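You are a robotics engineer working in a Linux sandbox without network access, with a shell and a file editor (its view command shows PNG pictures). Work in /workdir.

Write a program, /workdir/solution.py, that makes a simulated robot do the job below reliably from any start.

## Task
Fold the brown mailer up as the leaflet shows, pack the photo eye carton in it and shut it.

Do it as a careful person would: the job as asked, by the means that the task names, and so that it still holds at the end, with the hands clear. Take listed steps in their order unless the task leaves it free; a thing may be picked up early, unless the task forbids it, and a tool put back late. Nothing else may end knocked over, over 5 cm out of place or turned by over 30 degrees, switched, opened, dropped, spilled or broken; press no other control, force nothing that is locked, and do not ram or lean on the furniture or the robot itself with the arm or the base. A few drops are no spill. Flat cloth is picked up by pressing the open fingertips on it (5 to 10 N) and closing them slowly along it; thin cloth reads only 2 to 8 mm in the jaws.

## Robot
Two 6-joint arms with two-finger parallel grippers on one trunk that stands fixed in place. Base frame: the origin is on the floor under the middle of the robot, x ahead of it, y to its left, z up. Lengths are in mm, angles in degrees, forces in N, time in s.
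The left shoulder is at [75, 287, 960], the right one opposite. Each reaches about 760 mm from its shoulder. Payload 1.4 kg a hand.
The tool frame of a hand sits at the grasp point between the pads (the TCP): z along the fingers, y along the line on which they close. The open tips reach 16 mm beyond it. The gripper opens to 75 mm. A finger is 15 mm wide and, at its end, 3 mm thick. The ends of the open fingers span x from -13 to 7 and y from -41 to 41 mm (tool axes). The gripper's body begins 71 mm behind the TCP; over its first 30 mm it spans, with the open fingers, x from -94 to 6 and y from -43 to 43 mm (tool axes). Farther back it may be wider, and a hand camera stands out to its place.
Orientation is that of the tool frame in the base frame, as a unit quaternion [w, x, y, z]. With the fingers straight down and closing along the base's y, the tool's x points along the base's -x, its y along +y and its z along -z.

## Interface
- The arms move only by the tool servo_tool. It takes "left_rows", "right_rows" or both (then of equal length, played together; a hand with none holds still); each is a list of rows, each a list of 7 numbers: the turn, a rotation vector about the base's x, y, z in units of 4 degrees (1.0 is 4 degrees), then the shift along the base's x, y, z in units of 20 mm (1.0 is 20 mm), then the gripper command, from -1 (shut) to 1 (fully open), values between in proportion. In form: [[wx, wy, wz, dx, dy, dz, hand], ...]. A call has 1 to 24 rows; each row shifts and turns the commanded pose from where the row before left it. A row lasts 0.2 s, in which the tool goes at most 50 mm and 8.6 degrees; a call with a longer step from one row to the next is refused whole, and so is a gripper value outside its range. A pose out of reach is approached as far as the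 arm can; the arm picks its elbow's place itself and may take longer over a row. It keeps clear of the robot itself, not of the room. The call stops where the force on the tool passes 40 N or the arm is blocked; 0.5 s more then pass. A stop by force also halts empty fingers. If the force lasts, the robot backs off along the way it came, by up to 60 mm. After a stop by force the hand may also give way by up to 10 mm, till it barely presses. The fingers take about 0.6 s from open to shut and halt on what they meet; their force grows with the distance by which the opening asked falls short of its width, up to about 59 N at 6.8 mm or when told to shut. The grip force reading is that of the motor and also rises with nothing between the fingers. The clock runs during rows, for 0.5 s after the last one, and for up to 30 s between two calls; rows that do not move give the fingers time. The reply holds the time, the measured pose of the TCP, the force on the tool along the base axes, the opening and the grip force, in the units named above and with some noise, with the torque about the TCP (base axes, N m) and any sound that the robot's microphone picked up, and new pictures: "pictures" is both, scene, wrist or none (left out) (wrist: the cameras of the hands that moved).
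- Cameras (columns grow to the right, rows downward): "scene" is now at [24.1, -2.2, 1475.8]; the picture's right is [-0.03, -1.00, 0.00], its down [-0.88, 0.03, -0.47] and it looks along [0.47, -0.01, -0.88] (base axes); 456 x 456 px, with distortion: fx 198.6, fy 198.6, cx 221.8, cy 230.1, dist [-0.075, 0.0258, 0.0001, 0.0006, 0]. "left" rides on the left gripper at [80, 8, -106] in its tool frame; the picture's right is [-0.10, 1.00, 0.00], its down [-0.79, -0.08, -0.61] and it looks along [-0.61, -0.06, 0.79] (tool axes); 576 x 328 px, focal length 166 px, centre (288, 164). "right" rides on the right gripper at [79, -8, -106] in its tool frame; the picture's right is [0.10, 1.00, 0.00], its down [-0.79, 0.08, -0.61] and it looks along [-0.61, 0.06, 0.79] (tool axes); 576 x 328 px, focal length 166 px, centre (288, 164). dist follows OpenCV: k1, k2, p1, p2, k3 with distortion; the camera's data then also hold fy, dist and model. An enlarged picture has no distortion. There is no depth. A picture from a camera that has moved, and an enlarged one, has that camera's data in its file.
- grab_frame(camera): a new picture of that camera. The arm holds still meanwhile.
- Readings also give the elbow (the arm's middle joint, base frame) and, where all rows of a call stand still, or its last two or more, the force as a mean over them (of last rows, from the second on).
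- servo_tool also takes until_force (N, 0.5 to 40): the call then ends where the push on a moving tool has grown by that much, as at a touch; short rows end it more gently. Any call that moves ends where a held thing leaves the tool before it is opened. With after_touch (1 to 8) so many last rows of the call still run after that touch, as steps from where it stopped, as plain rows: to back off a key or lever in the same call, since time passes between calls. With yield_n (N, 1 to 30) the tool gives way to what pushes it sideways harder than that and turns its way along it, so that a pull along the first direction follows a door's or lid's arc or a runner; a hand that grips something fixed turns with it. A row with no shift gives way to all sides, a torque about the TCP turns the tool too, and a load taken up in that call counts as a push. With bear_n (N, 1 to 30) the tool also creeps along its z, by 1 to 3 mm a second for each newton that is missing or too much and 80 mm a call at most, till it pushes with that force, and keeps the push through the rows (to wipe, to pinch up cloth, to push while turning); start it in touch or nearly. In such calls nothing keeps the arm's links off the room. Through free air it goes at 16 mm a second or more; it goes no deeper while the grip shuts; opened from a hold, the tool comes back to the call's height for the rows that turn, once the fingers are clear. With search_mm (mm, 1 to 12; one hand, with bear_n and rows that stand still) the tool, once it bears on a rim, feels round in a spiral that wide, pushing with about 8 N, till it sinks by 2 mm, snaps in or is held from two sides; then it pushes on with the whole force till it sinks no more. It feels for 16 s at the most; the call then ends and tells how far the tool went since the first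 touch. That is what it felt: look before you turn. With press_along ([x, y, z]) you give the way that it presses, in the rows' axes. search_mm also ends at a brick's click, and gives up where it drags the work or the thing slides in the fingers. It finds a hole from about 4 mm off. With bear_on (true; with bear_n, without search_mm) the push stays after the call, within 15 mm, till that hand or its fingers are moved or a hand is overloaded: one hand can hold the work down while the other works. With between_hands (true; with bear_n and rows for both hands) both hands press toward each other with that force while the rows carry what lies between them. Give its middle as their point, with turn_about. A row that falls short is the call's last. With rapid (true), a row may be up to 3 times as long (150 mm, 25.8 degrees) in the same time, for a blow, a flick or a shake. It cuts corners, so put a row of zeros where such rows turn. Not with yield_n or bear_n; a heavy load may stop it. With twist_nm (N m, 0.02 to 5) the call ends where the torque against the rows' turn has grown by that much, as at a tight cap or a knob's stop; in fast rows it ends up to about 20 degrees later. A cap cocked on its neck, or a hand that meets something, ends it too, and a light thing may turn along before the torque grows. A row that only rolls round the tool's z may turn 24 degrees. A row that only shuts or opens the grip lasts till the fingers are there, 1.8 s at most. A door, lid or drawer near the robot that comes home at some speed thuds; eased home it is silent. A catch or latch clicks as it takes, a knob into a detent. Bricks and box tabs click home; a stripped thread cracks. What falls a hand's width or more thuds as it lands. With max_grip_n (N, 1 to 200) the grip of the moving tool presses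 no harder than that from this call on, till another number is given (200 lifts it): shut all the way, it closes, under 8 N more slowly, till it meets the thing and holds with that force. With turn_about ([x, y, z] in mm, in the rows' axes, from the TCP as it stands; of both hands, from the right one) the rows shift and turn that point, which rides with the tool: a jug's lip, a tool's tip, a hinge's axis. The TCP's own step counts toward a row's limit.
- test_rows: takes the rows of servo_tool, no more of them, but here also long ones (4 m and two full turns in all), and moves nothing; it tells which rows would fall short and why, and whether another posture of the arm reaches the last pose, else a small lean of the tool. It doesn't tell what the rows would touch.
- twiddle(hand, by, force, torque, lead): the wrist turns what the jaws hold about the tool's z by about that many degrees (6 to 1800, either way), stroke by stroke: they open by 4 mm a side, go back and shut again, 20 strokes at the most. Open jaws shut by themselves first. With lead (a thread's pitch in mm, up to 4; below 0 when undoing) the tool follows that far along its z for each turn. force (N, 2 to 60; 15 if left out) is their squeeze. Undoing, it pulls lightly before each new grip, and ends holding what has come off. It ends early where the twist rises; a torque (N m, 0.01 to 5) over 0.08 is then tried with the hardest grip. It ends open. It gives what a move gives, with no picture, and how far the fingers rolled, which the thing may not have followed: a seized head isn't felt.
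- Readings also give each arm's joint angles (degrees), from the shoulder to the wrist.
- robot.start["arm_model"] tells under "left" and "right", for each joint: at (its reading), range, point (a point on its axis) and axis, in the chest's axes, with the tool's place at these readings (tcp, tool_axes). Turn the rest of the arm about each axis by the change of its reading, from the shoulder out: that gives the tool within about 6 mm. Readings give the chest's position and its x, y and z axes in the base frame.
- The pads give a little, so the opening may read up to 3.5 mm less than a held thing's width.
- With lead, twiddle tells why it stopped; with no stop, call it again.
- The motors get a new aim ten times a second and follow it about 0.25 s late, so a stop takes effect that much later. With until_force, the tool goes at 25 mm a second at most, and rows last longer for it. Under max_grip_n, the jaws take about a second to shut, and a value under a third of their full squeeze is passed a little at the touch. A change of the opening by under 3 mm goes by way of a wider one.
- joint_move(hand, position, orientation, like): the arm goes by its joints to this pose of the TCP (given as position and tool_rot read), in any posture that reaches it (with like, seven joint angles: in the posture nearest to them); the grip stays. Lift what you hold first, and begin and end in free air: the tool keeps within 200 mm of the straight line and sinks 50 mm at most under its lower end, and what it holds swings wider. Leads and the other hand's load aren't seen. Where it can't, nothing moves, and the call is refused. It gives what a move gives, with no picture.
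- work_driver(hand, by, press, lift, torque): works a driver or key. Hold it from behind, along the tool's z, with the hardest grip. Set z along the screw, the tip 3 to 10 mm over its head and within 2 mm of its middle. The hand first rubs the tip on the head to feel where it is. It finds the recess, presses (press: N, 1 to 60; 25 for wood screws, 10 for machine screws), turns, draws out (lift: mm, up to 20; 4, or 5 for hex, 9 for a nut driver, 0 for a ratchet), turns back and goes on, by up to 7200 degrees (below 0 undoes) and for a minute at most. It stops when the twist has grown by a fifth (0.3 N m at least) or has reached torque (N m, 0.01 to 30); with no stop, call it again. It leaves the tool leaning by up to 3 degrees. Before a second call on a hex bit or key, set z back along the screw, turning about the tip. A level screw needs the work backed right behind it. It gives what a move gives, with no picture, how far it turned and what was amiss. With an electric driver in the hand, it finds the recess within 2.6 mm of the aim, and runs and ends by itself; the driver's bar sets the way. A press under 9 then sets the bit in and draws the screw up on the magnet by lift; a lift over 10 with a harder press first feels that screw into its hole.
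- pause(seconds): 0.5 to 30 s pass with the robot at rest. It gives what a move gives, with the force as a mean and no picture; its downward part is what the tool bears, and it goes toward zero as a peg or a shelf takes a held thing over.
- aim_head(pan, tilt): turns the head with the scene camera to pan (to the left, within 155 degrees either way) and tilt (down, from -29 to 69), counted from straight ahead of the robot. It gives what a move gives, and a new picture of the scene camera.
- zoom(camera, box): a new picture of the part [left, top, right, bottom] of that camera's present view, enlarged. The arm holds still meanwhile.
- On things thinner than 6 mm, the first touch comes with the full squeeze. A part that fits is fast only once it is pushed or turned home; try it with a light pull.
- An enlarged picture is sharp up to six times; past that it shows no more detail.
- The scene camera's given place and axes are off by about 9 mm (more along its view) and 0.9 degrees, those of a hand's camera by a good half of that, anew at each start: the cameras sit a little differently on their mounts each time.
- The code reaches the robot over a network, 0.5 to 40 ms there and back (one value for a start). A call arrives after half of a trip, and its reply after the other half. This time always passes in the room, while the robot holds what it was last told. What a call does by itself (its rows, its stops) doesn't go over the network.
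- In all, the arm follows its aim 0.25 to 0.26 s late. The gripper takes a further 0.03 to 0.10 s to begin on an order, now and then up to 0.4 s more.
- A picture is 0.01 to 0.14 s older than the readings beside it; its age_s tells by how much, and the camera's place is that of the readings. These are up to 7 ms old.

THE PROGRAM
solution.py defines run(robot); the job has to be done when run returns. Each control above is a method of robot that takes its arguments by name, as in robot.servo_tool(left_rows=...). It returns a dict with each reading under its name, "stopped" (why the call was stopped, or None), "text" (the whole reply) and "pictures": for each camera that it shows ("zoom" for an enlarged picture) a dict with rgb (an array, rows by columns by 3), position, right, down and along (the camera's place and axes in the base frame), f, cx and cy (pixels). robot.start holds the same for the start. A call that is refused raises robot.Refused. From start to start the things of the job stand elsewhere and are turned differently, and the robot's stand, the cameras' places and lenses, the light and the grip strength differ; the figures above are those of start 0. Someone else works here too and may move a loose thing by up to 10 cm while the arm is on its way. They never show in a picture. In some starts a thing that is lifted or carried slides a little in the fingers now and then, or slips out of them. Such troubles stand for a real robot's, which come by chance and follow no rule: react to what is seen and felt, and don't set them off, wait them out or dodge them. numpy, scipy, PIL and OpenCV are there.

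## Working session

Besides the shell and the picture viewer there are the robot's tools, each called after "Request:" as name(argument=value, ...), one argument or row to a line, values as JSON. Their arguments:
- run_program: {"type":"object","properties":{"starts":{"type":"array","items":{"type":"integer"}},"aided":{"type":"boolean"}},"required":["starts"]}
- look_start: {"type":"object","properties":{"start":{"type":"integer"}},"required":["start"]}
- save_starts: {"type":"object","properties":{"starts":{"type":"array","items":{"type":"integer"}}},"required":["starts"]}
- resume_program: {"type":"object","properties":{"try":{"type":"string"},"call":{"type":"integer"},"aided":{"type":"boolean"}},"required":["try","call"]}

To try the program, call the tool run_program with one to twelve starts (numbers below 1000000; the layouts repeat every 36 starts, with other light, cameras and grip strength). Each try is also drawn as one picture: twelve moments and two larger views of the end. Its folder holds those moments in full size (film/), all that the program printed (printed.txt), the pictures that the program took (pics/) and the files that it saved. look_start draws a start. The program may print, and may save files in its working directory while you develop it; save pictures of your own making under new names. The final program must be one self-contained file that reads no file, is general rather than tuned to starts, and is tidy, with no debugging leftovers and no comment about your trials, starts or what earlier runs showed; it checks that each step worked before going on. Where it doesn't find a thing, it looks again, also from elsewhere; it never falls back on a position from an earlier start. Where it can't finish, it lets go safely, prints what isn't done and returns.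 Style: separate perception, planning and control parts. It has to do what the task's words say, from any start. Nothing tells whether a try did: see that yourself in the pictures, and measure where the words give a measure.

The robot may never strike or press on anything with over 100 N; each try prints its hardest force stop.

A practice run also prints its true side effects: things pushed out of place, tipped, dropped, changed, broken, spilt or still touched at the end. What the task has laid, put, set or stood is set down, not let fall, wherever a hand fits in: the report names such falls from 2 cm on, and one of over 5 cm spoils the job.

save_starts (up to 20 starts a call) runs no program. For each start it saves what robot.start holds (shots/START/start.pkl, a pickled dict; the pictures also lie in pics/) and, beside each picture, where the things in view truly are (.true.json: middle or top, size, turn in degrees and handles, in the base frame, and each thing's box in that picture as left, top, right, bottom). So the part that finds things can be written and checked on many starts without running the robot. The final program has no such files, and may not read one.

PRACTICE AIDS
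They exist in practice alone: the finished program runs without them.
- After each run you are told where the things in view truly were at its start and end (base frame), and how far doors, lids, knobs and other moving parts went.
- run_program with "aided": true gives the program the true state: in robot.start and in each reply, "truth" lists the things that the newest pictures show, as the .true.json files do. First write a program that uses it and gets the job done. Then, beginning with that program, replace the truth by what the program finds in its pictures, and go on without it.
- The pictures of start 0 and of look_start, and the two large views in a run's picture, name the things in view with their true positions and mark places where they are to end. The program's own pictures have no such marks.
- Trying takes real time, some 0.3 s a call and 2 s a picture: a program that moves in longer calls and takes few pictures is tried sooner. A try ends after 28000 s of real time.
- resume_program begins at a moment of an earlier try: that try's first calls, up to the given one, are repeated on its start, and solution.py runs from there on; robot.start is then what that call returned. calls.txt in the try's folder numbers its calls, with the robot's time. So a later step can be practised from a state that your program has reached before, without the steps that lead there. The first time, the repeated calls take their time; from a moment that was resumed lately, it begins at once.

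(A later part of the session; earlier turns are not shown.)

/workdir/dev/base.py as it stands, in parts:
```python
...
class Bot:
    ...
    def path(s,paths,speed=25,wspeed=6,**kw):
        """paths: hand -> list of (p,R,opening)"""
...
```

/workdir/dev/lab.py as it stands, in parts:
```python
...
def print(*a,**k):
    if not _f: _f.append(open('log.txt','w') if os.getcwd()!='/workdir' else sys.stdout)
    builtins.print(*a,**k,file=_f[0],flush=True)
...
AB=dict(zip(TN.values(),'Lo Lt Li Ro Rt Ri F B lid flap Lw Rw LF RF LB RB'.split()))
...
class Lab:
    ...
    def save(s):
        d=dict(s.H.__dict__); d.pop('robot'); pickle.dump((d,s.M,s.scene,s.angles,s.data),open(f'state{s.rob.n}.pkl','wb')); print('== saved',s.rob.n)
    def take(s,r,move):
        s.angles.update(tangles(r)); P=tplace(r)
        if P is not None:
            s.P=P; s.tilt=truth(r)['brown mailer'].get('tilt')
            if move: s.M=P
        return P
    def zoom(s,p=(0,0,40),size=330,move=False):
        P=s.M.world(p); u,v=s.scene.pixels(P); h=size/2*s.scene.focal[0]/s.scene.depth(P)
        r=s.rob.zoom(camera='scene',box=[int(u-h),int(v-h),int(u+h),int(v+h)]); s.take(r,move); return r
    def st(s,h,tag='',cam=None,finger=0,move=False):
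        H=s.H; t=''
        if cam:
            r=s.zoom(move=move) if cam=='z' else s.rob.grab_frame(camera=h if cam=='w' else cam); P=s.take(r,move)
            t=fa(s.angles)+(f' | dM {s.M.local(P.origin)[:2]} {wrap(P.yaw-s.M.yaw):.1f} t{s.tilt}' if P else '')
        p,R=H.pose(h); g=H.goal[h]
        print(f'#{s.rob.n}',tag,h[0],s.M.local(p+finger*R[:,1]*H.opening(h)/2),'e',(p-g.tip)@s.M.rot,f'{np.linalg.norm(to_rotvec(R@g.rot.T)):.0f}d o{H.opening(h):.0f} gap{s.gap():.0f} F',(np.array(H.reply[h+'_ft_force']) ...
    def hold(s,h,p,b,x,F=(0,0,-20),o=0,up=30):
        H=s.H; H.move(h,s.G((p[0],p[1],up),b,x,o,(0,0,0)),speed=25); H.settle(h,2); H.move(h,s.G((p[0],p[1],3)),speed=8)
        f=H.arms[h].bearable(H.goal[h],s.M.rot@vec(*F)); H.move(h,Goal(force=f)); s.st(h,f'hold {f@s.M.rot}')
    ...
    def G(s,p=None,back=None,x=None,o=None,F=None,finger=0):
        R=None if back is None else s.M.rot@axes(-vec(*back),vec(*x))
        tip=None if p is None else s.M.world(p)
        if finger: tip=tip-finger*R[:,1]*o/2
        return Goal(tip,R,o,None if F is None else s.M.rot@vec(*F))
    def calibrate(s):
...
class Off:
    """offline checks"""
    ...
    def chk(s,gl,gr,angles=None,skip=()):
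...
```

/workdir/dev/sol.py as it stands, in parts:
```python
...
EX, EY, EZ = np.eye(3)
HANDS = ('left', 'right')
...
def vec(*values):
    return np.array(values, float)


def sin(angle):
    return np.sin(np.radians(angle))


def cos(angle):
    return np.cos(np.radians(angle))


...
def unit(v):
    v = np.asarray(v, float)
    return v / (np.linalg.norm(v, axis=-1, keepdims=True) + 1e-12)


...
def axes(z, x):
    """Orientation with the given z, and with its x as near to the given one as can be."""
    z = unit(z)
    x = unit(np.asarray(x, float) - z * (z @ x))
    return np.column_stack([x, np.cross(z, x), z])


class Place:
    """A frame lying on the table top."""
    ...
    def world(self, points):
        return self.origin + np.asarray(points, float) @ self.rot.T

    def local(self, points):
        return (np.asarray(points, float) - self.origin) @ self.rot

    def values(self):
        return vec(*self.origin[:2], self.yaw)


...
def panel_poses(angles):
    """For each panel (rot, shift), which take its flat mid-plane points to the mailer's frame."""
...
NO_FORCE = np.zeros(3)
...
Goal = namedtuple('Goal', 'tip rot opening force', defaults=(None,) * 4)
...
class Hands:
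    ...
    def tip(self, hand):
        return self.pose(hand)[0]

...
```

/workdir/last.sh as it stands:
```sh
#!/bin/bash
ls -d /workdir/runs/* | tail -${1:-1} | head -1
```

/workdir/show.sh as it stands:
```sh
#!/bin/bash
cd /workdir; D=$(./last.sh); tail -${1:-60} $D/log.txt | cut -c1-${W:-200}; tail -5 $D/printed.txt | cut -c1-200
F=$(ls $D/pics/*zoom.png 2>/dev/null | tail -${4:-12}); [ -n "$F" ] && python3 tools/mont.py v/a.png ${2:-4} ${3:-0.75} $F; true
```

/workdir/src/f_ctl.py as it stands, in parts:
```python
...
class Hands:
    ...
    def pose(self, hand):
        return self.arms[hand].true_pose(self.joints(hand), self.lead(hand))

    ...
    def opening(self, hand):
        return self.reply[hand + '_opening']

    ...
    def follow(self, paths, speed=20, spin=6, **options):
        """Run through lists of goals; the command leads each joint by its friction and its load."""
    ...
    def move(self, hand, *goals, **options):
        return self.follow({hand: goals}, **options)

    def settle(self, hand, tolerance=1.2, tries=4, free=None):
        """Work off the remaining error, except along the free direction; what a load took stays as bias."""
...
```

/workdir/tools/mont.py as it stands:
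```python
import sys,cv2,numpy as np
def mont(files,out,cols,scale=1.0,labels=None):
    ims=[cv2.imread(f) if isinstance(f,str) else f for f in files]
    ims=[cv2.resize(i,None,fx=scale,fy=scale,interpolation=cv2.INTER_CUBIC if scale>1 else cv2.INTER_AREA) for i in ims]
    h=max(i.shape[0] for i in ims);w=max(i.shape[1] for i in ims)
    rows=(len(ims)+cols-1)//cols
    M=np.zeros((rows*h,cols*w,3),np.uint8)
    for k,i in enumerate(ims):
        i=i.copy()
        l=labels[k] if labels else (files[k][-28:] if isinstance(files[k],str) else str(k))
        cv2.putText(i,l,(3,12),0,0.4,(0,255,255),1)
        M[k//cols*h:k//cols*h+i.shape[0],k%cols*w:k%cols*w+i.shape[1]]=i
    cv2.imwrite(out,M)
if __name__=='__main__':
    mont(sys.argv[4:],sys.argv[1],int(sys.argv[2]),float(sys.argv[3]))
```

View /workdir/v/a.png

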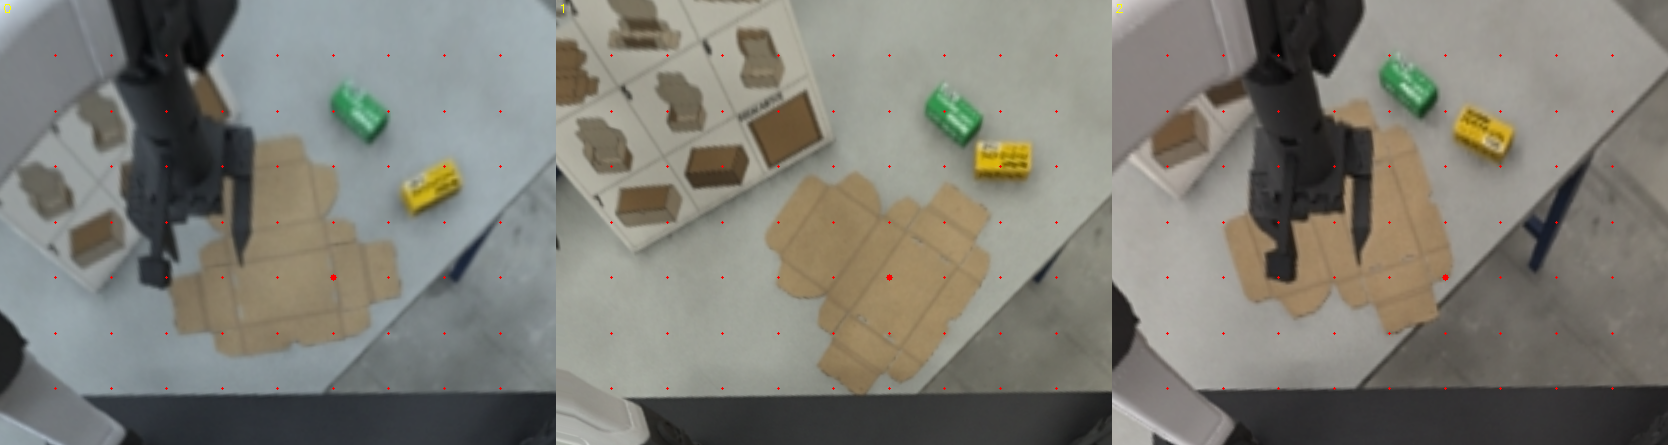

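```bash
cd /workdir
cat > solution.py <<'E'
import sys; sys.path.insert(0,'/workdir/dev')
from lab import *
def run(robot):
    L=Lab(robot,'029',48); H=L.H; G=L.G
    def flick(h,edge,d,x,name,N=12,grip=None,r0=-1.5,r1=20,shut=7,rate=.3):
        d=vec(*d,0); P=vec(*edge,3)-d*71
        def g(r,o,dz=0,F=0,slide=0):
            u=cos(r)*d+sin(r)*EZ; return G(P+d*slide+u*o/2+EZ*dz,cos(r)*EZ-sin(r)*d,x,o,(0,0,-F))
        H.move(h,g(r0,75,90),g(r0,75,14),speed=35); H.settle(h,1.2); H.move(h,g(r0,75),g(r0,75,0,N),speed=5); L.st(h,'press')
        if grip:
            H.move(h,Goal(opening=0),Goal(),Goal(),max_grip_n=grip); L.st(h,'shut')
            H.move(h,*[g(r,68,0,N)._replace(opening=0) for r in np.linspace(r0,r1,7)[1:]],max_grip_n=grip)
        else:
            H.move(h,g(r0,75-shut,0,N),Goal()); L.st(h,'shut')
            H.move(h,*[g(r,75-shut-rate*(r-r0),0,N) for r in np.linspace(r0,r1,7)[1:]])
        L.st(h,'rolled','w'); print('   grasp',H.reply[h+'_grasp_force'])
        H.move(h,g(r1,75,0,2),max_grip_n=200); H.move(h,g(r1,75,40),g(0,75,100)); L.st(h,'done '+name,'w')
    flick('left',(-40,-109.3),(0,-1),(-1,0,0),'front')
    flick('left',(-204,0),(-1,0),(0,-1,0),'Li',grip=5)
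    H.move('left',Goal(vec(230,480,930),axes(-EZ,-EX)),speed=35)
    flick('right',(204,0),(1,0),(0,-1,0),'Ri')
    L.zoom()
E
```

```text
(no output)
```

Request:
resume_program(
  try="runs/029_start14",
  call=48,
  aided=true,
)

```text
start 14: the program ran to its end; ended at 116 s after 37 calls; force stops 0; side effects: none; picture: runs/034_start14/film.png
truly, at the start (base frame, mm): brown mailer middle [382.0, 86.0, 731.0], turned -81.0 degrees; photo eye carton middle [549.0, -175.0, 743.0], turned 117.0 degrees; brown mailer inside top [386.0, 86.0, 733.0], turned -81.0 degrees; brown mailer left front ear middle [283.0, 185.0, 731.0], turned to -0.0 degrees (shut 90.0, open 0.0); brown mailer front wall middle [301.0, 72.0, 731.0], turned to 0.0 degrees (shut 90.0, open 0.0); brown mailer left outer wall middle [363.0, 204.0, 731.0], turned to -0.0 degrees (shut 90.0, open 0.0); brown mailer left wall top middle [358.0, 233.0, 731.0], turned to 0.0 degrees (shut 90.0, open 0.0); brown mailer left inner wall middle [353.0, 262.0, 731.0], turned to 0.0 degrees (shut 90.0, open 0.0); brown mailer left back ear middle [444.0, 212.0, 731.0], turned to 0.0 degrees (shut 90.0, open 0.0); brown mailer back wall middle [465.0, 99.0, 731.0], turned to -0.0 degrees (shut 90.0, open 0.0); brown mailer right front ear middle [321.0, -41.0, 731.0], turned to -0.0 degrees (shut 90.0, open 0.0); brown mailer right outer wall middle [402.0, -33.0, 731.0], turned to -0.0 degrees (shut 90.0, open 0.0); brown mailer left lid wing middle [529.0, 212.0, 731.0], turned to 0.0 degrees (shut 90.0, open 0.0); brown mailer right wall top middle [407.0, -62.0, 731.0], turned to 0.0 degrees (shut 90.0, open 0.0); brown mailer right back ear middle [482.0, -14.0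, 731.0], turned to 0.0 degrees (shut 90.0, open 0.0); brown mailer lid middle [545.0, 112.0, 731.0], turned to -0.0 degrees (shut 90.0, open 0.0)
truly, at the end (base frame, mm): brown mailer middle [343.0, 112.0, 732.0], turned -89.0 degrees; photo eye carton middle [549.0, -175.0, 743.0], turned 117.0 degrees; brown mailer inside top [347.0, 112.0, 733.0], turned -89.0 degrees; brown mailer right inner wall middle [347.0, -67.0, 732.0], turned to -0.3 degrees (shut 90.0, open 0.0); brown mailer right wall top middle [346.0, -38.0, 732.0], turned to 0.9 degrees (shut 90.0, open 0.0); brown mailer right outer wall middle [346.0, -8.0, 732.0], turned to -0.0 degrees (shut 90.0, open 0.0); brown mailer right back ear middle [427.0, -1.0, 732.0], turned to 0.0 degrees (shut 90.0, open 0.0); brown mailer right front ear middle [264.0, -5.0, 732.0], turned to 0.0 degrees (shut 90.0, open 0.0); brown mailer right lid wing middle [511.0, 15.0, 732.0], turned to 0.0 degrees (shut 90.0, open 0.0); brown mailer back wall middle [426.0, 114.0, 732.0], turned to 0.0 degrees (shut 90.0, open 0.0); brown mailer front wall middle [260.0, 110.0, 732.0], turned to 0.9 degrees (shut 90.0, open 0.0); brown mailer lid middle [507.0, 116.0, 732.0], turned to -0.0 degrees (shut 90.0, open 0.0); brown mailer left inner wall middle [338.0, 291.0, 732.0], turned to -0.2 degrees (shut 90.0, open 0.0); brown mailer left outer wall middle [340.0, 232.0, 732.0], turned to 0.0 degrees (shut 90.0, open 0.0); brown mailer tuck flap middle [585.0, 118.0, 732.0], turned to 0.0 degrees (shut 90.0, open 0.0); brown mailer left back ear middle [422.0, 228.0, 732.0], turned to 0.0 degrees (shut 90.0, open 0.0)
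truly, parts that move: brown mailer left front ear turns from 90 (shut) to 0 (open) degrees: -0 at the start, -0 to -0 on the way, 0 at the end; brown mailer front wall turns from 90 (shut) to 0 (open) degrees: 0 at the start, 0 to 1 on the way, 0.9 at the end; brown mailer left outer wall turns from 90 (shut) to 0 (open) degrees: -0 at the start, -0.1 to 0.3 on the way, 0 at the end; brown mailer left wall top turns from 90 (shut) to 0 (open) degrees: 0 at the start, 0 to 0.6 on the way, 0.6 at the end; brown mailer left inner wall turns from 90 (shut) to 0 (open) degrees: 0 at the start, -0.2 to 0 on the way, -0.2 at the end; brown mailer left back ear turns from 90 (shut) to 0 (open) degrees: 0 at the start, 0 to 0 on the way, 0 at the end; brown mailer back wall turns from 90 (shut) to 0 (open) degrees: -0 at the start, -0 to 0.2 on the way, 0 at the end; brown mailer right front ear turns from 90 (shut) to 0 (open) degrees: -0 at the start, -0 to -0 on the way, 0 at the end
```

```bash
cd /workdir && ./show.sh
```

```text
#53 press l [-39.4 -76.4   1.2] e [ 0.6 -0.6 -0.9] 0d o75 gap382 F [1. 1. 9.] 
#54 shut l [-38.9 -75.2   1. ] e [ 1.1 -2.9 -1.1] 0d o68 gap382 F [-1. -4. 10.] 
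#56 rolled l [-38.2 -69.5  13.2] e [ 1.8 -2.3 -0.4] 0d o62 gap399 F [ 0. -4. 13.]  | dM [0.2 0.2] 0.1 t0
   grasp 0.0
#59 done front l [-39.4 -78.2 102.1] e [ 0.6 -2.4 -0.9] 1d o75 gap367 F [ 2.  3. -1.]  | dM [0.2 0.2] 0.1 t0
#65 press l [-170.8    1.4    0.6] e [-0.3  1.4 -1.4] 1d o75 gap508 F [0. 0. 9.] 
#66 shut l [-170.4    1.4    0.3] e [ 0.1  1.4 -1.7] 1d o67 gap509 F [-0. -1.  8.] 
#68 rolled l [-162.2    1.4   10.1] e [ 2.8  1.4 -4.5] 1d o48 gap474 F [-2. -2.  9.]  | dM [0.2 0.4] -0.2 t0
   grasp 0.0
#71 done Li l [-174.5    2.2  101.5] e [-4.   2.2 -1.5] 2d o75 gap497 F [ 1. -0. -2.]  | dM [-1.  0.] 0.0 t0
#78 press r [170.8  -1.    2.2] e [ 0.3 -1.   0.1] 0d o75 gap386 F [ 1. -1. 10.] 
#79 shut r [169.3  -0.2   1.7] e [ 2.3 -0.2 -0.4] 0d o68 gap386 F [ 3. -4. 12.] 
#81 rolled r [167.   -0.5  13.2] e [ 5.1 -0.5 -0.3] 0d o61 gap348 F [ 6. -3. 13.]  | dM [-0.2  0.2] 0.0 t0
   grasp 0.0
#84 done Ri r [172.8   2.5 104.2] e [2.3 2.5 1.2] 1d o75 gap363 F [-3.  5.  0.]  | dM [-0.2  0.2] 0.0 t0
```

```bash
cd /workdir && cat > solution.py <<'E'
import sys; sys.path.insert(0,'/workdir/dev')
from lab import *
def run(robot):
    L=Lab(robot,'029',48); H=L.H; G=L.G
    def flick(h,edge,d,x,name,N=12,grip=None,r0=-2.3,shut=10,rate=.3):
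        d=vec(*d,0); P=vec(*edge,3)-d*71
        def g(r,o,dz=0,F=0,slide=0):
            u=cos(r)*d+sin(r)*EZ; return G(P+d*slide+u*o/2+EZ*dz,cos(r)*EZ-sin(r)*d,x,o,(0,0,-F))
        def st(tag,pic=True):
            p,R=H.pose(h); o=H.opening(h); u=R[:,1]*np.sign(R[:,1]@L.M.rot@d); gf=H.reply[h+'_grasp_force']
            if pic: L.take(L.rob.grab_frame(camera=h),False)
            print(tag,'out',L.M.local(p+u*o/2),'in',L.M.local(p-u*o/2),'o',o,'g',gf,{AB[k]:L.angles.get(k) for k in name})
        print('==',N,grip,r0,shut)
        H.move(h,g(r0,75,50),g(r0,75,14),speed=35); H.settle(h,1.2); H.move(h,g(r0,75),g(r0,75,0,N),speed=5); st('press',0)
        if grip: H.move(h,Goal(opening=0),Goal(),Goal(),max_grip_n=grip)
        else: H.move(h,g(r0,75-shut,0,N),Goal())
        st('shut',0)
        for r in (1,4,8,14):
            if grip: H.move(h,g(r,68,0,N)._replace(opening=0))
            else: H.move(h,g(r,75-shut-rate*(r-r0),0,N))
            st(r)
        H.move(h,g(r,75,0,2),max_grip_n=200); H.move(h,g(r,75,30))
    flick('left',(-40,-109.3),(0,-1),(-1,0,0),['front'],N=16)
    flick('left',(-40,-109.3),(0,-1),(-1,0,0),['front'],N=16,grip=8,r0=-3.5)
    flick('left',(-40,-109.3),(0,-1),(-1,0,0),['front'],N=16,grip=14,r0=-3.5)
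E
```

```text
(no output)
```

Request:
resume_program(
  try="runs/029_start14",
  call=48,
  aided=true,
)

```text
start 14: the program ran to its end; ended at 114 s after 51 calls; force stops 0; side effects: none; picture: runs/035_start14/film.png
truly, at the start (base frame, mm): brown mailer middle [382.0, 86.0, 731.0], turned -81.0 degrees; photo eye carton middle [549.0, -175.0, 743.0], turned 117.0 degrees; brown mailer inside top [386.0, 86.0, 733.0], turned -81.0 degrees; brown mailer left front ear middle [283.0, 185.0, 731.0], turned to -0.0 degrees (shut 90.0, open 0.0); brown mailer front wall middle [301.0, 72.0, 731.0], turned to 0.0 degrees (shut 90.0, open 0.0); brown mailer left outer wall middle [363.0, 204.0, 731.0], turned to -0.0 degrees (shut 90.0, open 0.0); brown mailer left wall top middle [358.0, 233.0, 731.0], turned to 0.0 degrees (shut 90.0, open 0.0); brown mailer left inner wall middle [353.0, 262.0, 731.0], turned to 0.0 degrees (shut 90.0, open 0.0); brown mailer left back ear middle [444.0, 212.0, 731.0], turned to 0.0 degrees (shut 90.0, open 0.0); brown mailer back wall middle [465.0, 99.0, 731.0], turned to -0.0 degrees (shut 90.0, open 0.0); brown mailer right front ear middle [321.0, -41.0, 731.0], turned to -0.0 degrees (shut 90.0, open 0.0); brown mailer right outer wall middle [402.0, -33.0, 731.0], turned to -0.0 degrees (shut 90.0, open 0.0); brown mailer left lid wing middle [529.0, 212.0, 731.0], turned to 0.0 degrees (shut 90.0, open 0.0); brown mailer right wall top middle [407.0, -62.0, 731.0], turned to 0.0 degrees (shut 90.0, open 0.0); brown mailer right back ear middle [482.0, -14.0, 731.0], turned to 0.0 degrees (shut 90.0, open 0.0); brown mailer lid middle [545.0, 112.0, 731.0], turned to -0.0 degrees (shut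 90.0, open 0.0)
truly, at the end (base frame, mm): brown mailer middle [360.0, 113.0, 732.0], turned -88.0 degrees; photo eye carton middle [549.0, -175.0, 743.0], turned 117.0 degrees; brown mailer inside top [364.0, 113.0, 733.0], turned -88.0 degrees; brown mailer front wall middle [278.0, 110.0, 734.0], turned to 4.6 degrees (shut 90.0, open 0.0); brown mailer left front ear middle [275.0, 225.0, 733.0], turned to 0.0 degrees (shut 90.0, open 0.0); brown mailer left outer wall middle [356.0, 233.0, 732.0], turned to 0.2 degrees (shut 90.0, open 0.0); brown mailer left wall top middle [355.0, 263.0, 732.0], turned to 0.3 degrees (shut 90.0, open 0.0); brown mailer right front ear middle [283.0, -4.0, 733.0], turned to 0.1 degrees (shut 90.0, open 0.0); brown mailer left inner wall middle [354.0, 292.0, 732.0], turned to -0.0 degrees (shut 90.0, open 0.0); brown mailer back wall middle [443.0, 116.0, 732.0], turned to -0.3 degrees (shut 90.0, open 0.0); brown mailer right outer wall middle [364.0, -7.0, 732.0], turned to 0.1 degrees (shut 90.0, open 0.0); brown mailer left back ear middle [438.0, 230.0, 732.0], turned to 0.0 degrees (shut 90.0, open 0.0); brown mailer right wall top middle [365.0, -37.0, 732.0], turned to 0.1 degrees (shut 90.0, open 0.0); brown mailer right back ear middle [446.0, 1.0, 732.0], turned to 0.0 degrees (shut 90.0, open 0.0); brown mailer right inner wall middle [366.0, -66.0, 732.0], turned to -0.0 degrees (shut 90.0, open 0.0); brown mailer lid middle [525.0, 119.0, 732.0], turned to 0.1 degrees (shut 90.0, open 0.0)
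truly, parts that move: brown mailer left front ear turns from 90 (shut) to 0 (open) degrees: -0 at the start, -0 to -0 on the way, 0 at the end; brown mailer front wall turns from 90 (shut) to 0 (open) degrees: 0 at the start, 0 to 21.9 on the way, 4.6 at the end; brown mailer left outer wall turns from 90 (shut) to 0 (open) degrees: -0 at the start, -0 to 0.4 on the way, 0.2 at the end; brown mailer left wall top turns from 90 (shut) to 0 (open) degrees: 0 at the start, 0 to 0.4 on the way, 0.3 at the end; brown mailer left inner wall turns from 90 (shut) to 0 (open) degrees: 0 at the start, 0 to 0 on the way, -0 at the end; brown mailer left back ear turns from 90 (shut) to 0 (open) degrees: 0 at the start, 0 to 0 on the way, 0 at the end; brown mailer back wall turns from 90 (shut) to 0 (open) degrees: -0 at the start, -0.3 to -0 on the way, -0.3 at the end; brown mailer right front ear turns from 90 (shut) to 0 (open) degrees: -0 at the start, -0 to 0.1 on the way, 0.1 at the end
```

```bash
cd /workdir && ./show.sh
```

```text
== 16 None -2.3 10
press out [ -38.4 -114.9   -0.7] in [-38.3 -39.8   1.9] o 75.1 g 0.0 {'F': 0.1}
shut out [ -39.  -109.6   -0.7] in [-39.1 -43.8   1.5] o 65.9 g 5.2 {'F': 0.1}
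1 out [ -38.9 -109.1    3.7] in [-38.9 -43.5   1.7] o 65.6 g 8.2 {'F': 4.2}
4 out [ -39.  -105.8    6.8] in [-39.1 -43.6   1.6] o 62.4 g 0.2 {'F': 0.8}
8 out [ -39.2 -105.    10.5] in [-39.2 -43.4   1.6] o 62.2 g 0.1 {'F': 0.8}
14 out [ -39.  -100.5   16.5] in [-39.1 -43.4   1.9] o 58.9 g 0.1 {'F': 0.8}
== 16 8 -3.5 10
press out [ -41.7 -118.    -0.8] in [-41.6 -43.1   2.7] o 75.0 g 0.1 {'F': 0.8}
shut out [ -42.  -113.    -0.7] in [-41.9 -51.    1.8] o 62.1 g 2.4 {'F': 0.8}
1 out [ -42.7 -112.     2.9] in [-42.8 -51.4   1.3] o 60.7 g 8.4 {'F': 4.9}
4 out [ -42.7 -111.3    6.7] in [-42.7 -50.8   1.5] o 60.7 g 8.1 {'F': 9.1}
8 out [ -42.8 -110.2   11.1] in [-42.8 -50.7   1.9] o 60.2 g 6.9 {'F': 13.9}
14 out [ -42.7 -108.3   17. ] in [-42.8 -50.4   2. ] o 59.8 g 4.5 {'F': 20.1}
== 16 14 -3.5 10
press out [ -42.1 -116.4   -0.7] in [-41.9 -42.3   3.2] o 74.2 g 0.2 {'F': 20.1}
shut out [ -42.2 -113.4   -0.8] in [-42.3 -50.8   1.7] o 62.6 g 11.8 {'F': 20.1}
1 out [ -42.6 -112.9    3.9] in [-42.6 -50.4   1.5] o 62.6 g 9.9 {'F': 8.5}
4 out [ -42.6 -112.4    7.4] in [-42.6 -50.5   1.9] o 62.1 g 8.4 {'F': 12.0}
8 out [ -42.6 -111.4   11.9] in [-42.6 -51.4   1.9] o 60.8 g 9.2 {'F': 17.2}
14 out [ -42.5 -107.8   17.9] in [-42.7 -54.9   2.5] o 55.1 g 2.1 {'F': 20.5}
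```

```bash
cd /workdir
cat runs/029_start14/solution.py; cat runs/029_start14/log.txt | head -30
```

```text
import sys; sys.path.insert(0,'/workdir/dev')
from lab import *
def run(robot):
    L=Lab(robot); H=L.H
    M0=L.M; T=Place(330,120,-90)
    pts={'left':vec(-120,0,3),'right':vec(115,25,3)}
    R={}
    for h in HANDS:
        rad=unit((M0.world(pts[h])-H.arms[h].shoulder)*[1,1,0]); R[h]=axes(-EZ+rad*.17,-rad)
    H.follow({h:[Goal(M0.world(pts[h])+EZ*150,R[h],0),Goal(M0.world(pts[h])+EZ*20)] for h in HANDS},speed=35)
    H.follow({h:[Goal(M0.world(pts[h])),Goal(force=-7*EZ)] for h in HANDS},speed=8)
    for h in HANDS: L.st(h,'press','z' if h=='left' else None)
    way=[Place(*(M0.values()+(T.values()-M0.values())*s)) for s in np.linspace(0,1,5)]
    H.follow({h:[Goal(P.world(pts[h]),force=-7*EZ+3*unit(T.world(pts[h])-M0.world(pts[h]))) for P in way] for h in HANDS},speed=8)
    L.M=T
    for h in HANDS: L.st(h,'dragged','z' if h=='left' else None)
    H.follow({h:[Goal(force=NO_FORCE),Goal(H.tip(h)+EZ*60)] for h in HANDS},speed=15)
    L.st('left','up','z',move=True); print(L.M.values())
    L.calibrate(); L.save()
    r=L.rob.grab_frame(camera='scene'); print([(k,v) for k,v in truth(r).items() if 'leaf' in k])
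#3 press l [-122.3   -5.8    5.1] e [-2.3 -5.8  2.1] 1d o0 gap83 F [ 0. -2.  7.]  | dM [0. 0.] 0.0 t0
#3 press r [114.2  26.3   3.4] e [-0.8  1.3  0.4] 0d o0 gap83 F [ 0. -1.  6.] 
#5 dragged l [-118.1    1.     5.9] e [1.9 1.  2.9] 1d o0 gap80 F [4. 4. 8.]  | dM [ 8.8 12.8] 1.8 t0
#5 dragged r [115.5  30.4   4. ] e [0.5 5.4 1. ] 1d o0 gap80 F [-1.  8.  4.] 
#7 up l [-124.    -3.4   66.1] e [3.  4.9 0.2] 1d o0 gap77 F [-1.  0. -2.]  | dM [0. 0.] 0.0 t0
[342.4 111.4 -88.5]
left [-0.   0.2 -0.1  1.9  0.1 -2.2 -1.5 -1.7 -1.6  0.1  0.   0.3  8.  -1.6 -4.2 -0.2 -1.   0. ] 0.4
right [-0.   0.2 -0.1 -1.6 -0.6 -2.6  1.5 -0.   8.6  0.2 -0.  -0.3 -4.7  1.6  2.5 -0.  -0.6 -0.2] 0.3
== saved 48
[('leaflet', {'name': 'leaflet', 'centre': [595.0, 368.0, 863.0], 'size': [420.0, 193.0, 265.0], 'yaw': -39.0, 'tilt': 0, 'foot_top_z': [730.0, 995.0]})]
```

```bash
cd /workdir && cat >> dev/lab.py <<'E'

def _drag(s,T,pts):
    H=s.H; M0=s.M; R={}
    for h in HANDS:
        rad=unit((M0.world(pts[h])-H.arms[h].shoulder)*[1,1,0]); R[h]=axes(-EZ+rad*.17,-rad)
    H.follow({h:[Goal(M0.world(pts[h])+EZ*150,R[h],0),Goal(M0.world(pts[h])+EZ*20)] for h in HANDS},speed=35)
    H.follow({h:[Goal(M0.world(pts[h])),Goal(force=-7*EZ)] for h in HANDS},speed=8)
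    way=[Place(*(M0.values()+(T.values()-M0.values())*u)) for u in np.linspace(0,1,5)]
    H.follow({h:[Goal(P.world(pts[h]),force=-7*EZ+6*unit(T.world(pts[h])-M0.world(pts[h]))) for P in way] for h in HANDS},speed=8)
    s.M=T
    H.follow({h:[Goal(force=NO_FORCE),Goal(H.tip(h)+EZ*60)] for h in HANDS},speed=15)
    s.st('left','dragged','z',move=True); print(s.M.values())
Lab.drag=_drag
def _flick(s,h,edge,d,x,N=16,grip=10,r0=-3.5,r1=14):
    H=s.H; d=vec(*d,0); P=vec(*edge,3)-d*70
    def g(r,o,dz=0,F=0):
        u=cos(r)*d+sin(r)*EZ; return s.G(P+u*o/2+EZ*dz,cos(r)*EZ-sin(r)*d,x,o,(0,0,-F))
    H.move(h,g(r0,75,90),g(r0,75,14),speed=35); H.settle(h,1.2); H.move(h,g(r0,75),g(r0,75,0,N),speed=5)
    H.move(h,Goal(opening=0),Goal(),Goal(),Goal(),max_grip_n=grip); o=H.opening(h); s.st(h,f'shut g{H.reply[h+"_grasp_force"]}')
    H.move(h,*[g(r,o,0,N)._replace(opening=0) for r in np.linspace(r0,r1,7)[1:]]); s.st(h,'rolled','w')
    H.move(h,g(r1,o,6)._replace(opening=0)); H.move(h,g(r1,75,15),g(0,75,50),max_grip_n=200); s.st(h,'flicked','w')
Lab.flick=_flick
def elastic(a): return min(a,0.4*a+7.2)
def fsign(back,x,d): return 1 if axes(-vec(*back),vec(*x))[:,1]@vec(*d)>0 else -1
E
cat > /tmp/c.py <<'E'
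import sys; sys.path.insert(0,'/workdir/dev')
from lab import *
O=Off(352,50,-58); G=O.G
for x in((1,0,0),(-1,0,0)):
  for hb,hx in(((-.2,.1,1),(-1,0,0)),((-.3,.2,1),(-1,0,0)),((-.3,.2,1),(0,1,0))):
    b=(0,-sin(40),cos(40)); fs=fsign(b,x,(0,-1,0)); print(x,hb,hx)
    for a,r in((0,60),(90,40),(155,42)):
        print(a,O.chk(G((-60,25,3),hb,hx,0,(0,0,-18)),G((55,-56.5-r*cos(a),r*sin(a)),b,x,75,(0,4*sin(a),4*cos(a)),finger=fs)))
for x in((1,0,0),(-1,0,0)):
    print(O.chk(G((-45,-75,3),(0,.25,1),x,70,(0,0,-16)),None))
E
python3 /tmp/c.py
```

```text
(1, 0, 0) (-0.2, 0.1, 1) (-1, 0, 0)
0 l: lim  57 stand 106 leaf 210 r: lim  27 stand  -4 leaf 344  gap  78
90 l: lim  57 stand 106 leaf 210 r: lim  40 stand  50 leaf 322  gap  13
155 l: lim  57 stand 106 leaf 210 r: lim  45 stand  53 leaf 279  gap -15
(1, 0, 0) (-0.3, 0.2, 1) (-1, 0, 0)
0 l: lim  55 stand 107 leaf 199 r: lim  27 stand  -4 leaf 344  gap  89
90 l: lim  55 stand 107 leaf 199 r: lim  40 stand  50 leaf 322  gap  27
155 l: lim  55 stand 107 leaf 199 r: lim  45 stand  53 leaf 279  gap  -6
(1, 0, 0) (-0.3, 0.2, 1) (0, 1, 0)
0 l: lim   0 stand  51 leaf 164 r: lim  27 stand  -4 leaf 344  gap  47
90 l: lim   0 stand  51 leaf 164 r: lim  40 stand  50 leaf 322  gap  15
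155 l: lim   0 stand  51 leaf 164 r: lim  45 stand  53 leaf 279  gap  -5
(-1, 0, 0) (-0.2, 0.1, 1) (-1, 0, 0)
0 l: lim  57 stand 106 leaf 210 r: lim  19 stand  11 leaf 348  gap  96
90 l: lim  57 stand 106 leaf 210 r: lim  21 stand  62 leaf 326  gap  41
155 l: lim  57 stand 106 leaf 210 r: lim  22 stand  80 leaf 284  gap  28
(-1, 0, 0) (-0.3, 0.2, 1) (-1, 0, 0)
0 l: lim  55 stand 107 leaf 199 r: lim  19 stand  11 leaf 348  gap 110
90 l: lim  55 stand 107 leaf 199 r: lim  21 stand  62 leaf 326  gap  56
155 l: lim  55 stand 107 leaf 199 r: lim  22 stand  80 leaf 284  gap  40
(-1, 0, 0) (-0.3, 0.2, 1) (0, 1, 0)
0 l: lim   0 stand  51 leaf 164 r: lim  19 stand  11 leaf 348  gap  92
90 l: lim   0 stand  51 leaf 164 r: lim  21 stand  62 leaf 326  gap  51
155 l: lim   0 stand  51 leaf 164 r: lim  22 stand  80 leaf 284  gap  11
l: lim -46 stand  30 leaf 259 
l: lim  52 stand  76 leaf 283 
```

```bash
cd /workdir && cat > solution.py <<'E'
import sys; sys.path.insert(0,'/workdir/dev')
from lab import *
def run(robot):
    L=Lab(robot); H=L.H; G=L.G
    L.drag(Place(352,50,-58),{'left':vec(-120,0,3),'right':vec(115,15,3)})
    L.calibrate(); L.save()
    L.flick('left',(-45,-109.3),(0,-1),(-1,0,0)); L.save()
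    L.hold('left',(-65,25),(-.3,.15,1),(-1,0,0),(0,-1,-18))
    h='right'; x=(-1,0,0); b=(0,-sin(38),cos(38)); fs=fsign(b,x,(0,-1,0))
    def g(y,z,F=(0,0,0),o=55): return G((62,y,z),b,x,o,F,finger=fs)
    def arc(a,r):
        f=2.9*elastic(a)/r+.5
        return g(-56.5-r*cos(a)-1.5*sin(a),1.5+r*sin(a)-1.5*cos(a),(0,f*sin(a)+(2 if a<30 else 0),f*cos(a)))
    H.move(h,g(-122,100),g(-122,16),speed=35); H.settle(h,1.5); H.move(h,g(-122,1.5,(0,0,-1)),speed=6); L.st(h,'down',None,fs)
    H.move(h,g(-106,1.5,(0,2,-1)),speed=4); L.st(h,'in','w',fs)
    H.move(h,arc(15,48),arc(28,44),arc(40,41),speed=5); L.st(h,'40','z',fs)
    H.move(h,arc(55,40),arc(70,40),arc(85,40),arc(100,40),speed=8); L.st(h,'100','z',fs)
    H.move(h,arc(115,41),arc(130,42),arc(145,42),arc(155,42),speed=8); L.st(h,'155','z',fs)
    H.settle(h,2); L.st(h,'155','w',fs)
    H.move(h,arc(130,42),arc(100,44),g(-75,75),g(-60,110),speed=12); L.st(h,'off','z',fs); L.save()
E
```

```text
(no output)
```

Request:
run_program(
  starts=[14],
  aided=true,
)

```text
start 14: the program ran to its end; ended at 118 s after 86 calls; force stops 2, the hardest at 40 N; side effects: mailer is still touched; picture: runs/036_start14/film.png
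truly, at the start (base frame, mm): brown mailer middle [382.0, 86.0, 731.0], turned -81.0 degrees; photo eye carton middle [549.0, -175.0, 743.0], turned 117.0 degrees; brown mailer inside top [386.0, 86.0, 733.0], turned -81.0 degrees; brown mailer left front ear middle [283.0, 185.0, 731.0], turned to -0.0 degrees (shut 90.0, open 0.0); brown mailer front wall middle [301.0, 72.0, 731.0], turned to 0.0 degrees (shut 90.0, open 0.0); brown mailer left outer wall middle [363.0, 204.0, 731.0], turned to -0.0 degrees (shut 90.0, open 0.0); brown mailer left wall top middle [358.0, 233.0, 731.0], turned to 0.0 degrees (shut 90.0, open 0.0); brown mailer left inner wall middle [353.0, 262.0, 731.0], turned to 0.0 degrees (shut 90.0, open 0.0); brown mailer left back ear middle [444.0, 212.0, 731.0], turned to 0.0 degrees (shut 90.0, open 0.0); brown mailer back wall middle [465.0, 99.0, 731.0], turned to -0.0 degrees (shut 90.0, open 0.0); brown mailer right front ear middle [321.0, -41.0, 731.0], turned to -0.0 degrees (shut 90.0, open 0.0); brown mailer right outer wall middle [402.0, -33.0, 731.0], turned to -0.0 degrees (shut 90.0, open 0.0); brown mailer left lid wing middle [529.0, 212.0, 731.0], turned to 0.0 degrees (shut 90.0, open 0.0); brown mailer right wall top middle [407.0, -62.0, 731.0], turned to 0.0 degrees (shut 90.0, open 0.0); brown mailer right back ear middle [482.0, -14.0, 731.0], turned to 0.0 degrees (shut 90.0, open 0.0); brown mailer lid middle [545.0, 112.0, 731.0], turned to -0.0 degrees (shut 90.0, open 0.0)
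truly, at the end (base frame, mm): brown mailer middle [368.0, 55.0, 731.0], turned -68.0 degrees; photo eye carton middle [549.0, -175.0, 743.0], turned 117.0 degrees; brown mailer inside top [372.0, 57.0, 733.0], turned -68.0 degrees; brown mailer left outer wall middle [322.0, 166.0, 732.0], turned to 0.4 degrees (shut 90.0, open 0.0); brown mailer left back ear middle [400.0, 193.0, 732.0], turned to 0.1 degrees (shut 90.0, open 0.0); brown mailer left wall top middle [311.0, 194.0, 732.0], turned to 0.4 degrees (shut 90.0, open 0.0); brown mailer back wall middle [445.0, 87.0, 732.0], turned to 0.0 degrees (shut 90.0, open 0.0); brown mailer left inner wall middle [300.0, 221.0, 732.0], turned to -0.0 degrees (shut 90.0, open 0.0); brown mailer left front ear middle [249.0, 130.0, 733.0], turned to 0.0 degrees (shut 90.0, open 0.0); brown mailer front wall middle [292.0, 24.0, 733.0], turned to 2.7 degrees (shut 90.0, open 0.0); brown mailer left lid wing middle [483.0, 212.0, 732.0], turned to 0.0 degrees (shut 90.0, open 0.0); brown mailer lid middle [520.0, 118.0, 732.0], turned to 0.0 degrees (shut 90.0, open 0.0); brown mailer right front ear middle [336.0, -82.0, 733.0], turned to 0.0 degrees (shut 90.0, open 0.0); brown mailer right outer wall middle [414.0, -55.0, 732.0], turned to 0.0 degrees (shut 90.0, open 0.0); brown mailer right wall top middle [425.0, -83.0, 732.0], turned to 0.2 degrees (shut 90.0, open 0.0); brown mailer right back ear middle [487.0, -19.0, 732.0], turned to 0.0 degrees (shut 90.0, open 0.0)
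truly, parts that move: brown mailer left front ear turns from 90 (shut) to 0 (open) degrees: -0 at the start, -0 to -0 on the way, 0 at the end; brown mailer front wall turns from 90 (shut) to 0 (open) degrees: 0 at the start, 0 to 2.7 on the way, 2.7 at the end; brown mailer left outer wall turns from 90 (shut) to 0 (open) degrees: -0 at the start, -0 to 0.4 on the way, 0.4 at the end; brown mailer left wall top turns from 90 (shut) to 0 (open) degrees: 0 at the start, 0 to 0.4 on the way, 0.4 at the end; brown mailer left inner wall turns from 90 (shut) to 0 (open) degrees: 0 at the start, 0 to 0 on the way, -0 at the end; brown mailer left back ear turns from 90 (shut) to 0 (open) degrees: 0 at the start, 0 to 0.1 on the way, 0.1 at the end; brown mailer back wall turns from 90 (shut) to 0 (open) degrees: -0 at the start, -0 to -0 on the way, 0 at the end; brown mailer right front ear turns from 90 (shut) to 0 (open) degrees: -0 at the start, -0 to -0 on the way, 0 at the end
```

```bash
cd /workdir && ./show.sh 60 4 0.75 4
```

```text
   #3 ! None left hand out of reach, approached as far as the arm can: row 12 (row 12: the arm would meet the robot's body; short by 7.0 mm and 0.0 degrees)
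#5 dragged l [-137.4  -50.7   56.6] e [-16.8 -30.8  -9.2] 6d o0 gap121 F [-1.  1. -2.]  | dM [0. 0.] 0.0 t0
[367.6  55.6 -67.6]
left [ 0.   0.2 -0.2  1.6  0.  -2.2 -1.3 -1.5 -0.9  0.   0.1  0.3  7.6 -1.1 -2.7  0.  -0.8 -0.1] 1.1
right [-0.   0.1 -0.3 -1.4 -0.6 -2.5  1.7 -0.2  8.1  0.2 -0.1 -0.3 -4.7  1.8  1.5 -0.1 -0.5 -0.1] 0.5
== saved 46
#53 shut g3.6 l [-43.9 -80.8   0.3] e [ 1.1 -4.1 -0.4] 1d o60 gap325 F [ 1. -1. 21.] 
#55 rolled l [-45.2 -70.1   5.9] e [-0.2 -1.5 -4.4] 2d o37 gap371 F [ 0. -3. 16.] F=3 | dM [0.3 1.8] -0.2 t0
#58 flicked l [-45.  -80.7  52.2] e [-0.  -3.9 -0.8] 2d o75 gap322 F [4. 1. 0.] F=3 | dM [0.2 0.4] -0.3 t0
== saved 58
#65 hold [ -0.  -1. -18.] l [-67.6  21.4   2. ] e [-2.6 -3.6 -1. ] 1d o0 gap446 F [-1.  0. 19.] 
   #68 ! None right hand out of reach, approached as far as the arm can: row 1 (row 1: the arm would meet the robot's body; short by 14.0 mm and 4.0 degrees)
   #71 ! stopped in row 4 (right hand): the force on the tool passed its limit at 40 N (the readings are from after the stop); the commanded pose is now the measured one stopped in row 4 (right hand):
#71 down r [  65.  -129.3    2.8] e [0. 0. 0.] 0d o55 gap123 F [ 2. -4.  5.] 
   #72 ! stopped in row 6 (right hand): the force on the tool passed its limit at 40 N (the readings are from after the stop); the commanded pose is now the measured one stopped in row 6 (right hand):
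#73 in r [  64.8 -128.8    2.8] e [0. 0. 0.] 0d o55 gap122 F [ 1. -3.  7.] F=3 | dM [0.1 0.2] -0.1 t0
#75 40 r [ 57.5 -69.7  40.7] e [-3.4 17.8 15.5] 5d o55 gap74 F [-1. -1. -5.] F=3 | dM [0.1 0.2] -0.1 t0
#77 100 r [ 61.9 -27.9  54.1] e [ 0.9 21.7 14.5] 5d o55 gap51 F [ 0. -3.  1.] F=3 | dM [0.1 0.2] -0.1 t0
#79 155 r [ 69.9 -26.5   6.9] e [  7.9  -7.  -14.4] 2d o55 gap41 F [ 0. -5.  1.] F=3 | dM [0.1 0.2] -0.1 t0
#84 155 r [ 65.1 -21.3  18.2] e [ 3.1 -2.1 -2.7] 1d o55 gap42 F [-0.  3. -3.] F=3 | dM [0.1 0.2] -0.1 t0
#86 off r [ 54.1 -53.5 121.5] e [-7.5  5.7 12.4] 3d o55 gap66 F [-0. -0. -4.] F=3 | dM [0.3 0.1] -0.1 t0
== saved 86
```

View /workdir/v/a.png

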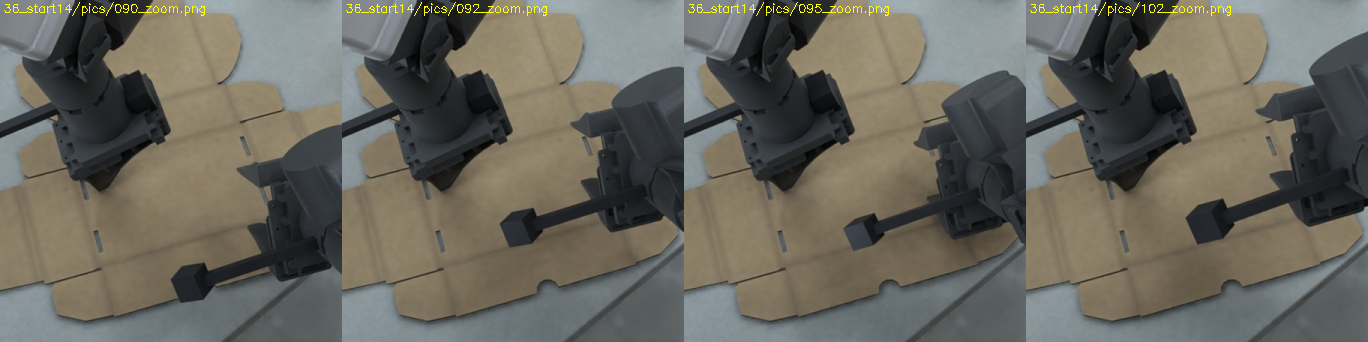

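```bash
cd /workdir && cat > /tmp/c.py <<'E'
import sys; sys.path.insert(0,'/workdir/dev')
from lab import *
for pose in((368,56,-67.6),(360,45,-55)):
  O=Off(*pose); G=O.G; print(pose)
  x=(-1,0,0); b=(0,-sin(18),cos(18)); fs=fsign(b,x,(0,-1,0))
  for a,r in((0,60),(155,42)):
        print('push',a,O.chk(G((-65,25,3),(-.3,.15,1),(-1,0,0),0,(0,0,-18)),G((62,-56.5-r*cos(a),r*sin(a)),b,x,55,(0,4*sin(a),4*cos(a)),finger=fs)))
  def hold(t,lean,x,z=0): u=vec(0,-sin(t),cos(t)); return G(vec(60,-56.5,z)+28*u,u*cos(lean)+EX*sin(lean),x,3,(0,0,-5))
  for x in((1,0,0),(-1,0,0)):
    for lean in (0,20): print('pinch',x,lean,O.chk(None,hold(0,lean,x)),O.chk(None,hold(28,lean,x,10)))
  def pin(th,la,w,x,k,u=12):
        R,t=panel_poses({'back':th,'lid':la-th,'left wing':w})['left wing']
        return G(R@vec(-82.4-u,177,0)+t,R@vec(-1,k,0),R@vec(0,x,0),3,(0,0,0))
  for x in(1,-1):
    for k in(0,-.3):
      for th,la in((0,0),(90,25),(152,30)):
        print('crank',x,k,th,O.chk(pin(th,la,50,x,k),hold(0,10,(-1,0,0)),{'front':90,'back':th,'lid':la-th,'left wing':50},('left wing','front')))
E
python3 /tmp/c.py
```

```text
(368, 56, -67.6)
push 0 l: lim  60 stand 104 leaf 172 r: lim   7 stand  71 leaf 330  gap  87
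push 155 l: lim  60 stand 104 leaf 172 r: lim  13 stand 108 leaf 272  gap   8
pinch (1, 0, 0) 0 r: lim  45 stand  98 leaf 292  r: lim  47 stand  38 leaf 326 
pinch (1, 0, 0) 20 r: lim  49 stand 108 leaf 311  r: lim  35 stand  38 leaf 330 
pinch (-1, 0, 0) 0 r: lim  12 stand 107 leaf 313  r: lim   8 stand  51 leaf 332 
pinch (-1, 0, 0) 20 r: lim  20 stand 105 leaf 314  r: lim  19 stand  69 leaf 332 
crank 1 0 0 l: lim -33 stand 105 leaf  24 card  12 lid            r: lim  16 stand 107 leaf 314 card   1 right front ear gap 166
crank 1 0 90 l: lim -30 stand  67 leaf 164 card  12 lid            r: lim  16 stand 107 leaf 314 card   1 right front ear gap  96
crank 1 0 152 l: lim -25 stand  10 leaf 186 card  12 lid            r: lim  16 stand 107 leaf 314 card   1 right front ear gap  90
crank 1 -0.3 0 l: lim -19 stand 106 leaf  57 card  10 lid            r: lim  16 stand 107 leaf 314 card   1 right front ear gap 149
crank 1 -0.3 90 l: lim -21 stand  26 leaf 170 card  10 lid            r: lim  16 stand 107 leaf 314 card   1 right front ear gap  86
crank 1 -0.3 152 l: lim -18 stand -23 leaf 191 card   0 left front ear r: lim  16 stand 107 leaf 314 card   1 right front ear gap  88
crank -1 0 0 l: lim  50 stand  85 leaf   2 card  12 lid            r: lim  16 stand 107 leaf 314 card   1 right front ear gap 189
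crank -1 0 90 l: lim  42 stand 121 leaf 130 card  12 lid            r: lim  16 stand 107 leaf 314 card   1 right front ear gap 134
crank -1 0 152 l: lim  25 stand  80 leaf 158 card  12 lid            r: lim  16 stand 107 leaf 314 card   1 right front ear gap 106
crank -1 -0.3 0 l: lim  59 stand 101 leaf  25 card   8 lid            r: lim  16 stand 107 leaf 314 card   1 right front ear gap 163
crank -1 -0.3 90 l: lim  25 stand  81 leaf 147 card   8 lid            r: lim  16 stand 107 leaf 314 card   1 right front ear gap 119
crank -1 -0.3 152 l: lim  12 stand  23 leaf 175 card   8 lid            r: lim  16 stand 107 leaf 314 card   1 right front ear gap  96
(360, 45, -55)
push 0 l: lim  53 stand  96 leaf 203 r: lim  27 stand  77 leaf 336  gap  87
push 155 l: lim  53 stand  96 leaf 203 r: lim  27 stand 106 leaf 271  gap   8
pinch (1, 0, 0) 0 r: lim  42 stand 102 leaf 307  r: lim  39 stand  38 leaf 334 
pinch (1, 0, 0) 20 r: lim  33 stand 106 leaf 316  r: lim  33 stand  61 leaf 337 
pinch (-1, 0, 0) 0 r: lim  27 stand 105 leaf 317  r: lim  27 stand  58 leaf 337 
pinch (-1, 0, 0) 20 r: lim  36 stand  98 leaf 316  r: lim  38 stand  83 leaf 336 
crank 1 0 0 l: lim -18 stand 114 leaf  46 card  12 lid            r: lim  32 stand 103 leaf 317 card   1 right front ear gap 166
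crank 1 0 90 l: lim -13 stand  34 leaf 191 card  12 lid            r: lim  32 stand 103 leaf 317 card   1 right front ear gap  95
crank 1 0 152 l: lim  -5 stand  -1 leaf 216 card  12 lid            r: lim  32 stand 103 leaf 317 card   1 right front ear gap  90
crank 1 -0.3 0 l: lim  -5 stand  81 leaf  83 card  10 lid            r: lim  32 stand 103 leaf 317 card   1 right front ear gap 148
crank 1 -0.3 90 l: lim  -6 stand -10 leaf 192 card  10 lid            r: lim  32 stand 103 leaf 317 card   1 right front ear gap  86
crank 1 -0.3 152 l: lim  -0 stand -44 leaf 216 card   0 left front ear r: lim  32 stand 103 leaf 317 card   1 right front ear gap  89
crank -1 0 0 l: lim  53 stand 103 leaf  22 card  12 lid            r: lim  32 stand 103 leaf 317 card   1 right front ear gap 189
crank -1 0 90 l: lim  27 stand  81 leaf 157 card  12 lid            r: lim  32 stand 103 leaf 317 card   1 right front ear gap 133
crank -1 0 152 l: lim  14 stand  43 leaf 190 card  12 lid            r: lim  32 stand 103 leaf 317 card   1 right front ear gap 105
crank -1 -0.3 0 l: lim  40 stand 111 leaf  50 card   8 lid            r: lim  32 stand 103 leaf 317 card   1 right front ear gap 163
crank -1 -0.3 90 l: lim  14 stand  40 leaf 179 card   8 lid            r: lim  32 stand 103 leaf 317 card   1 right front ear gap 118
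crank -1 -0.3 152 l: lim   5 stand   8 leaf 210 card   8 lid            r: lim  32 stand 103 leaf 317 card   1 right front ear gap  96
```

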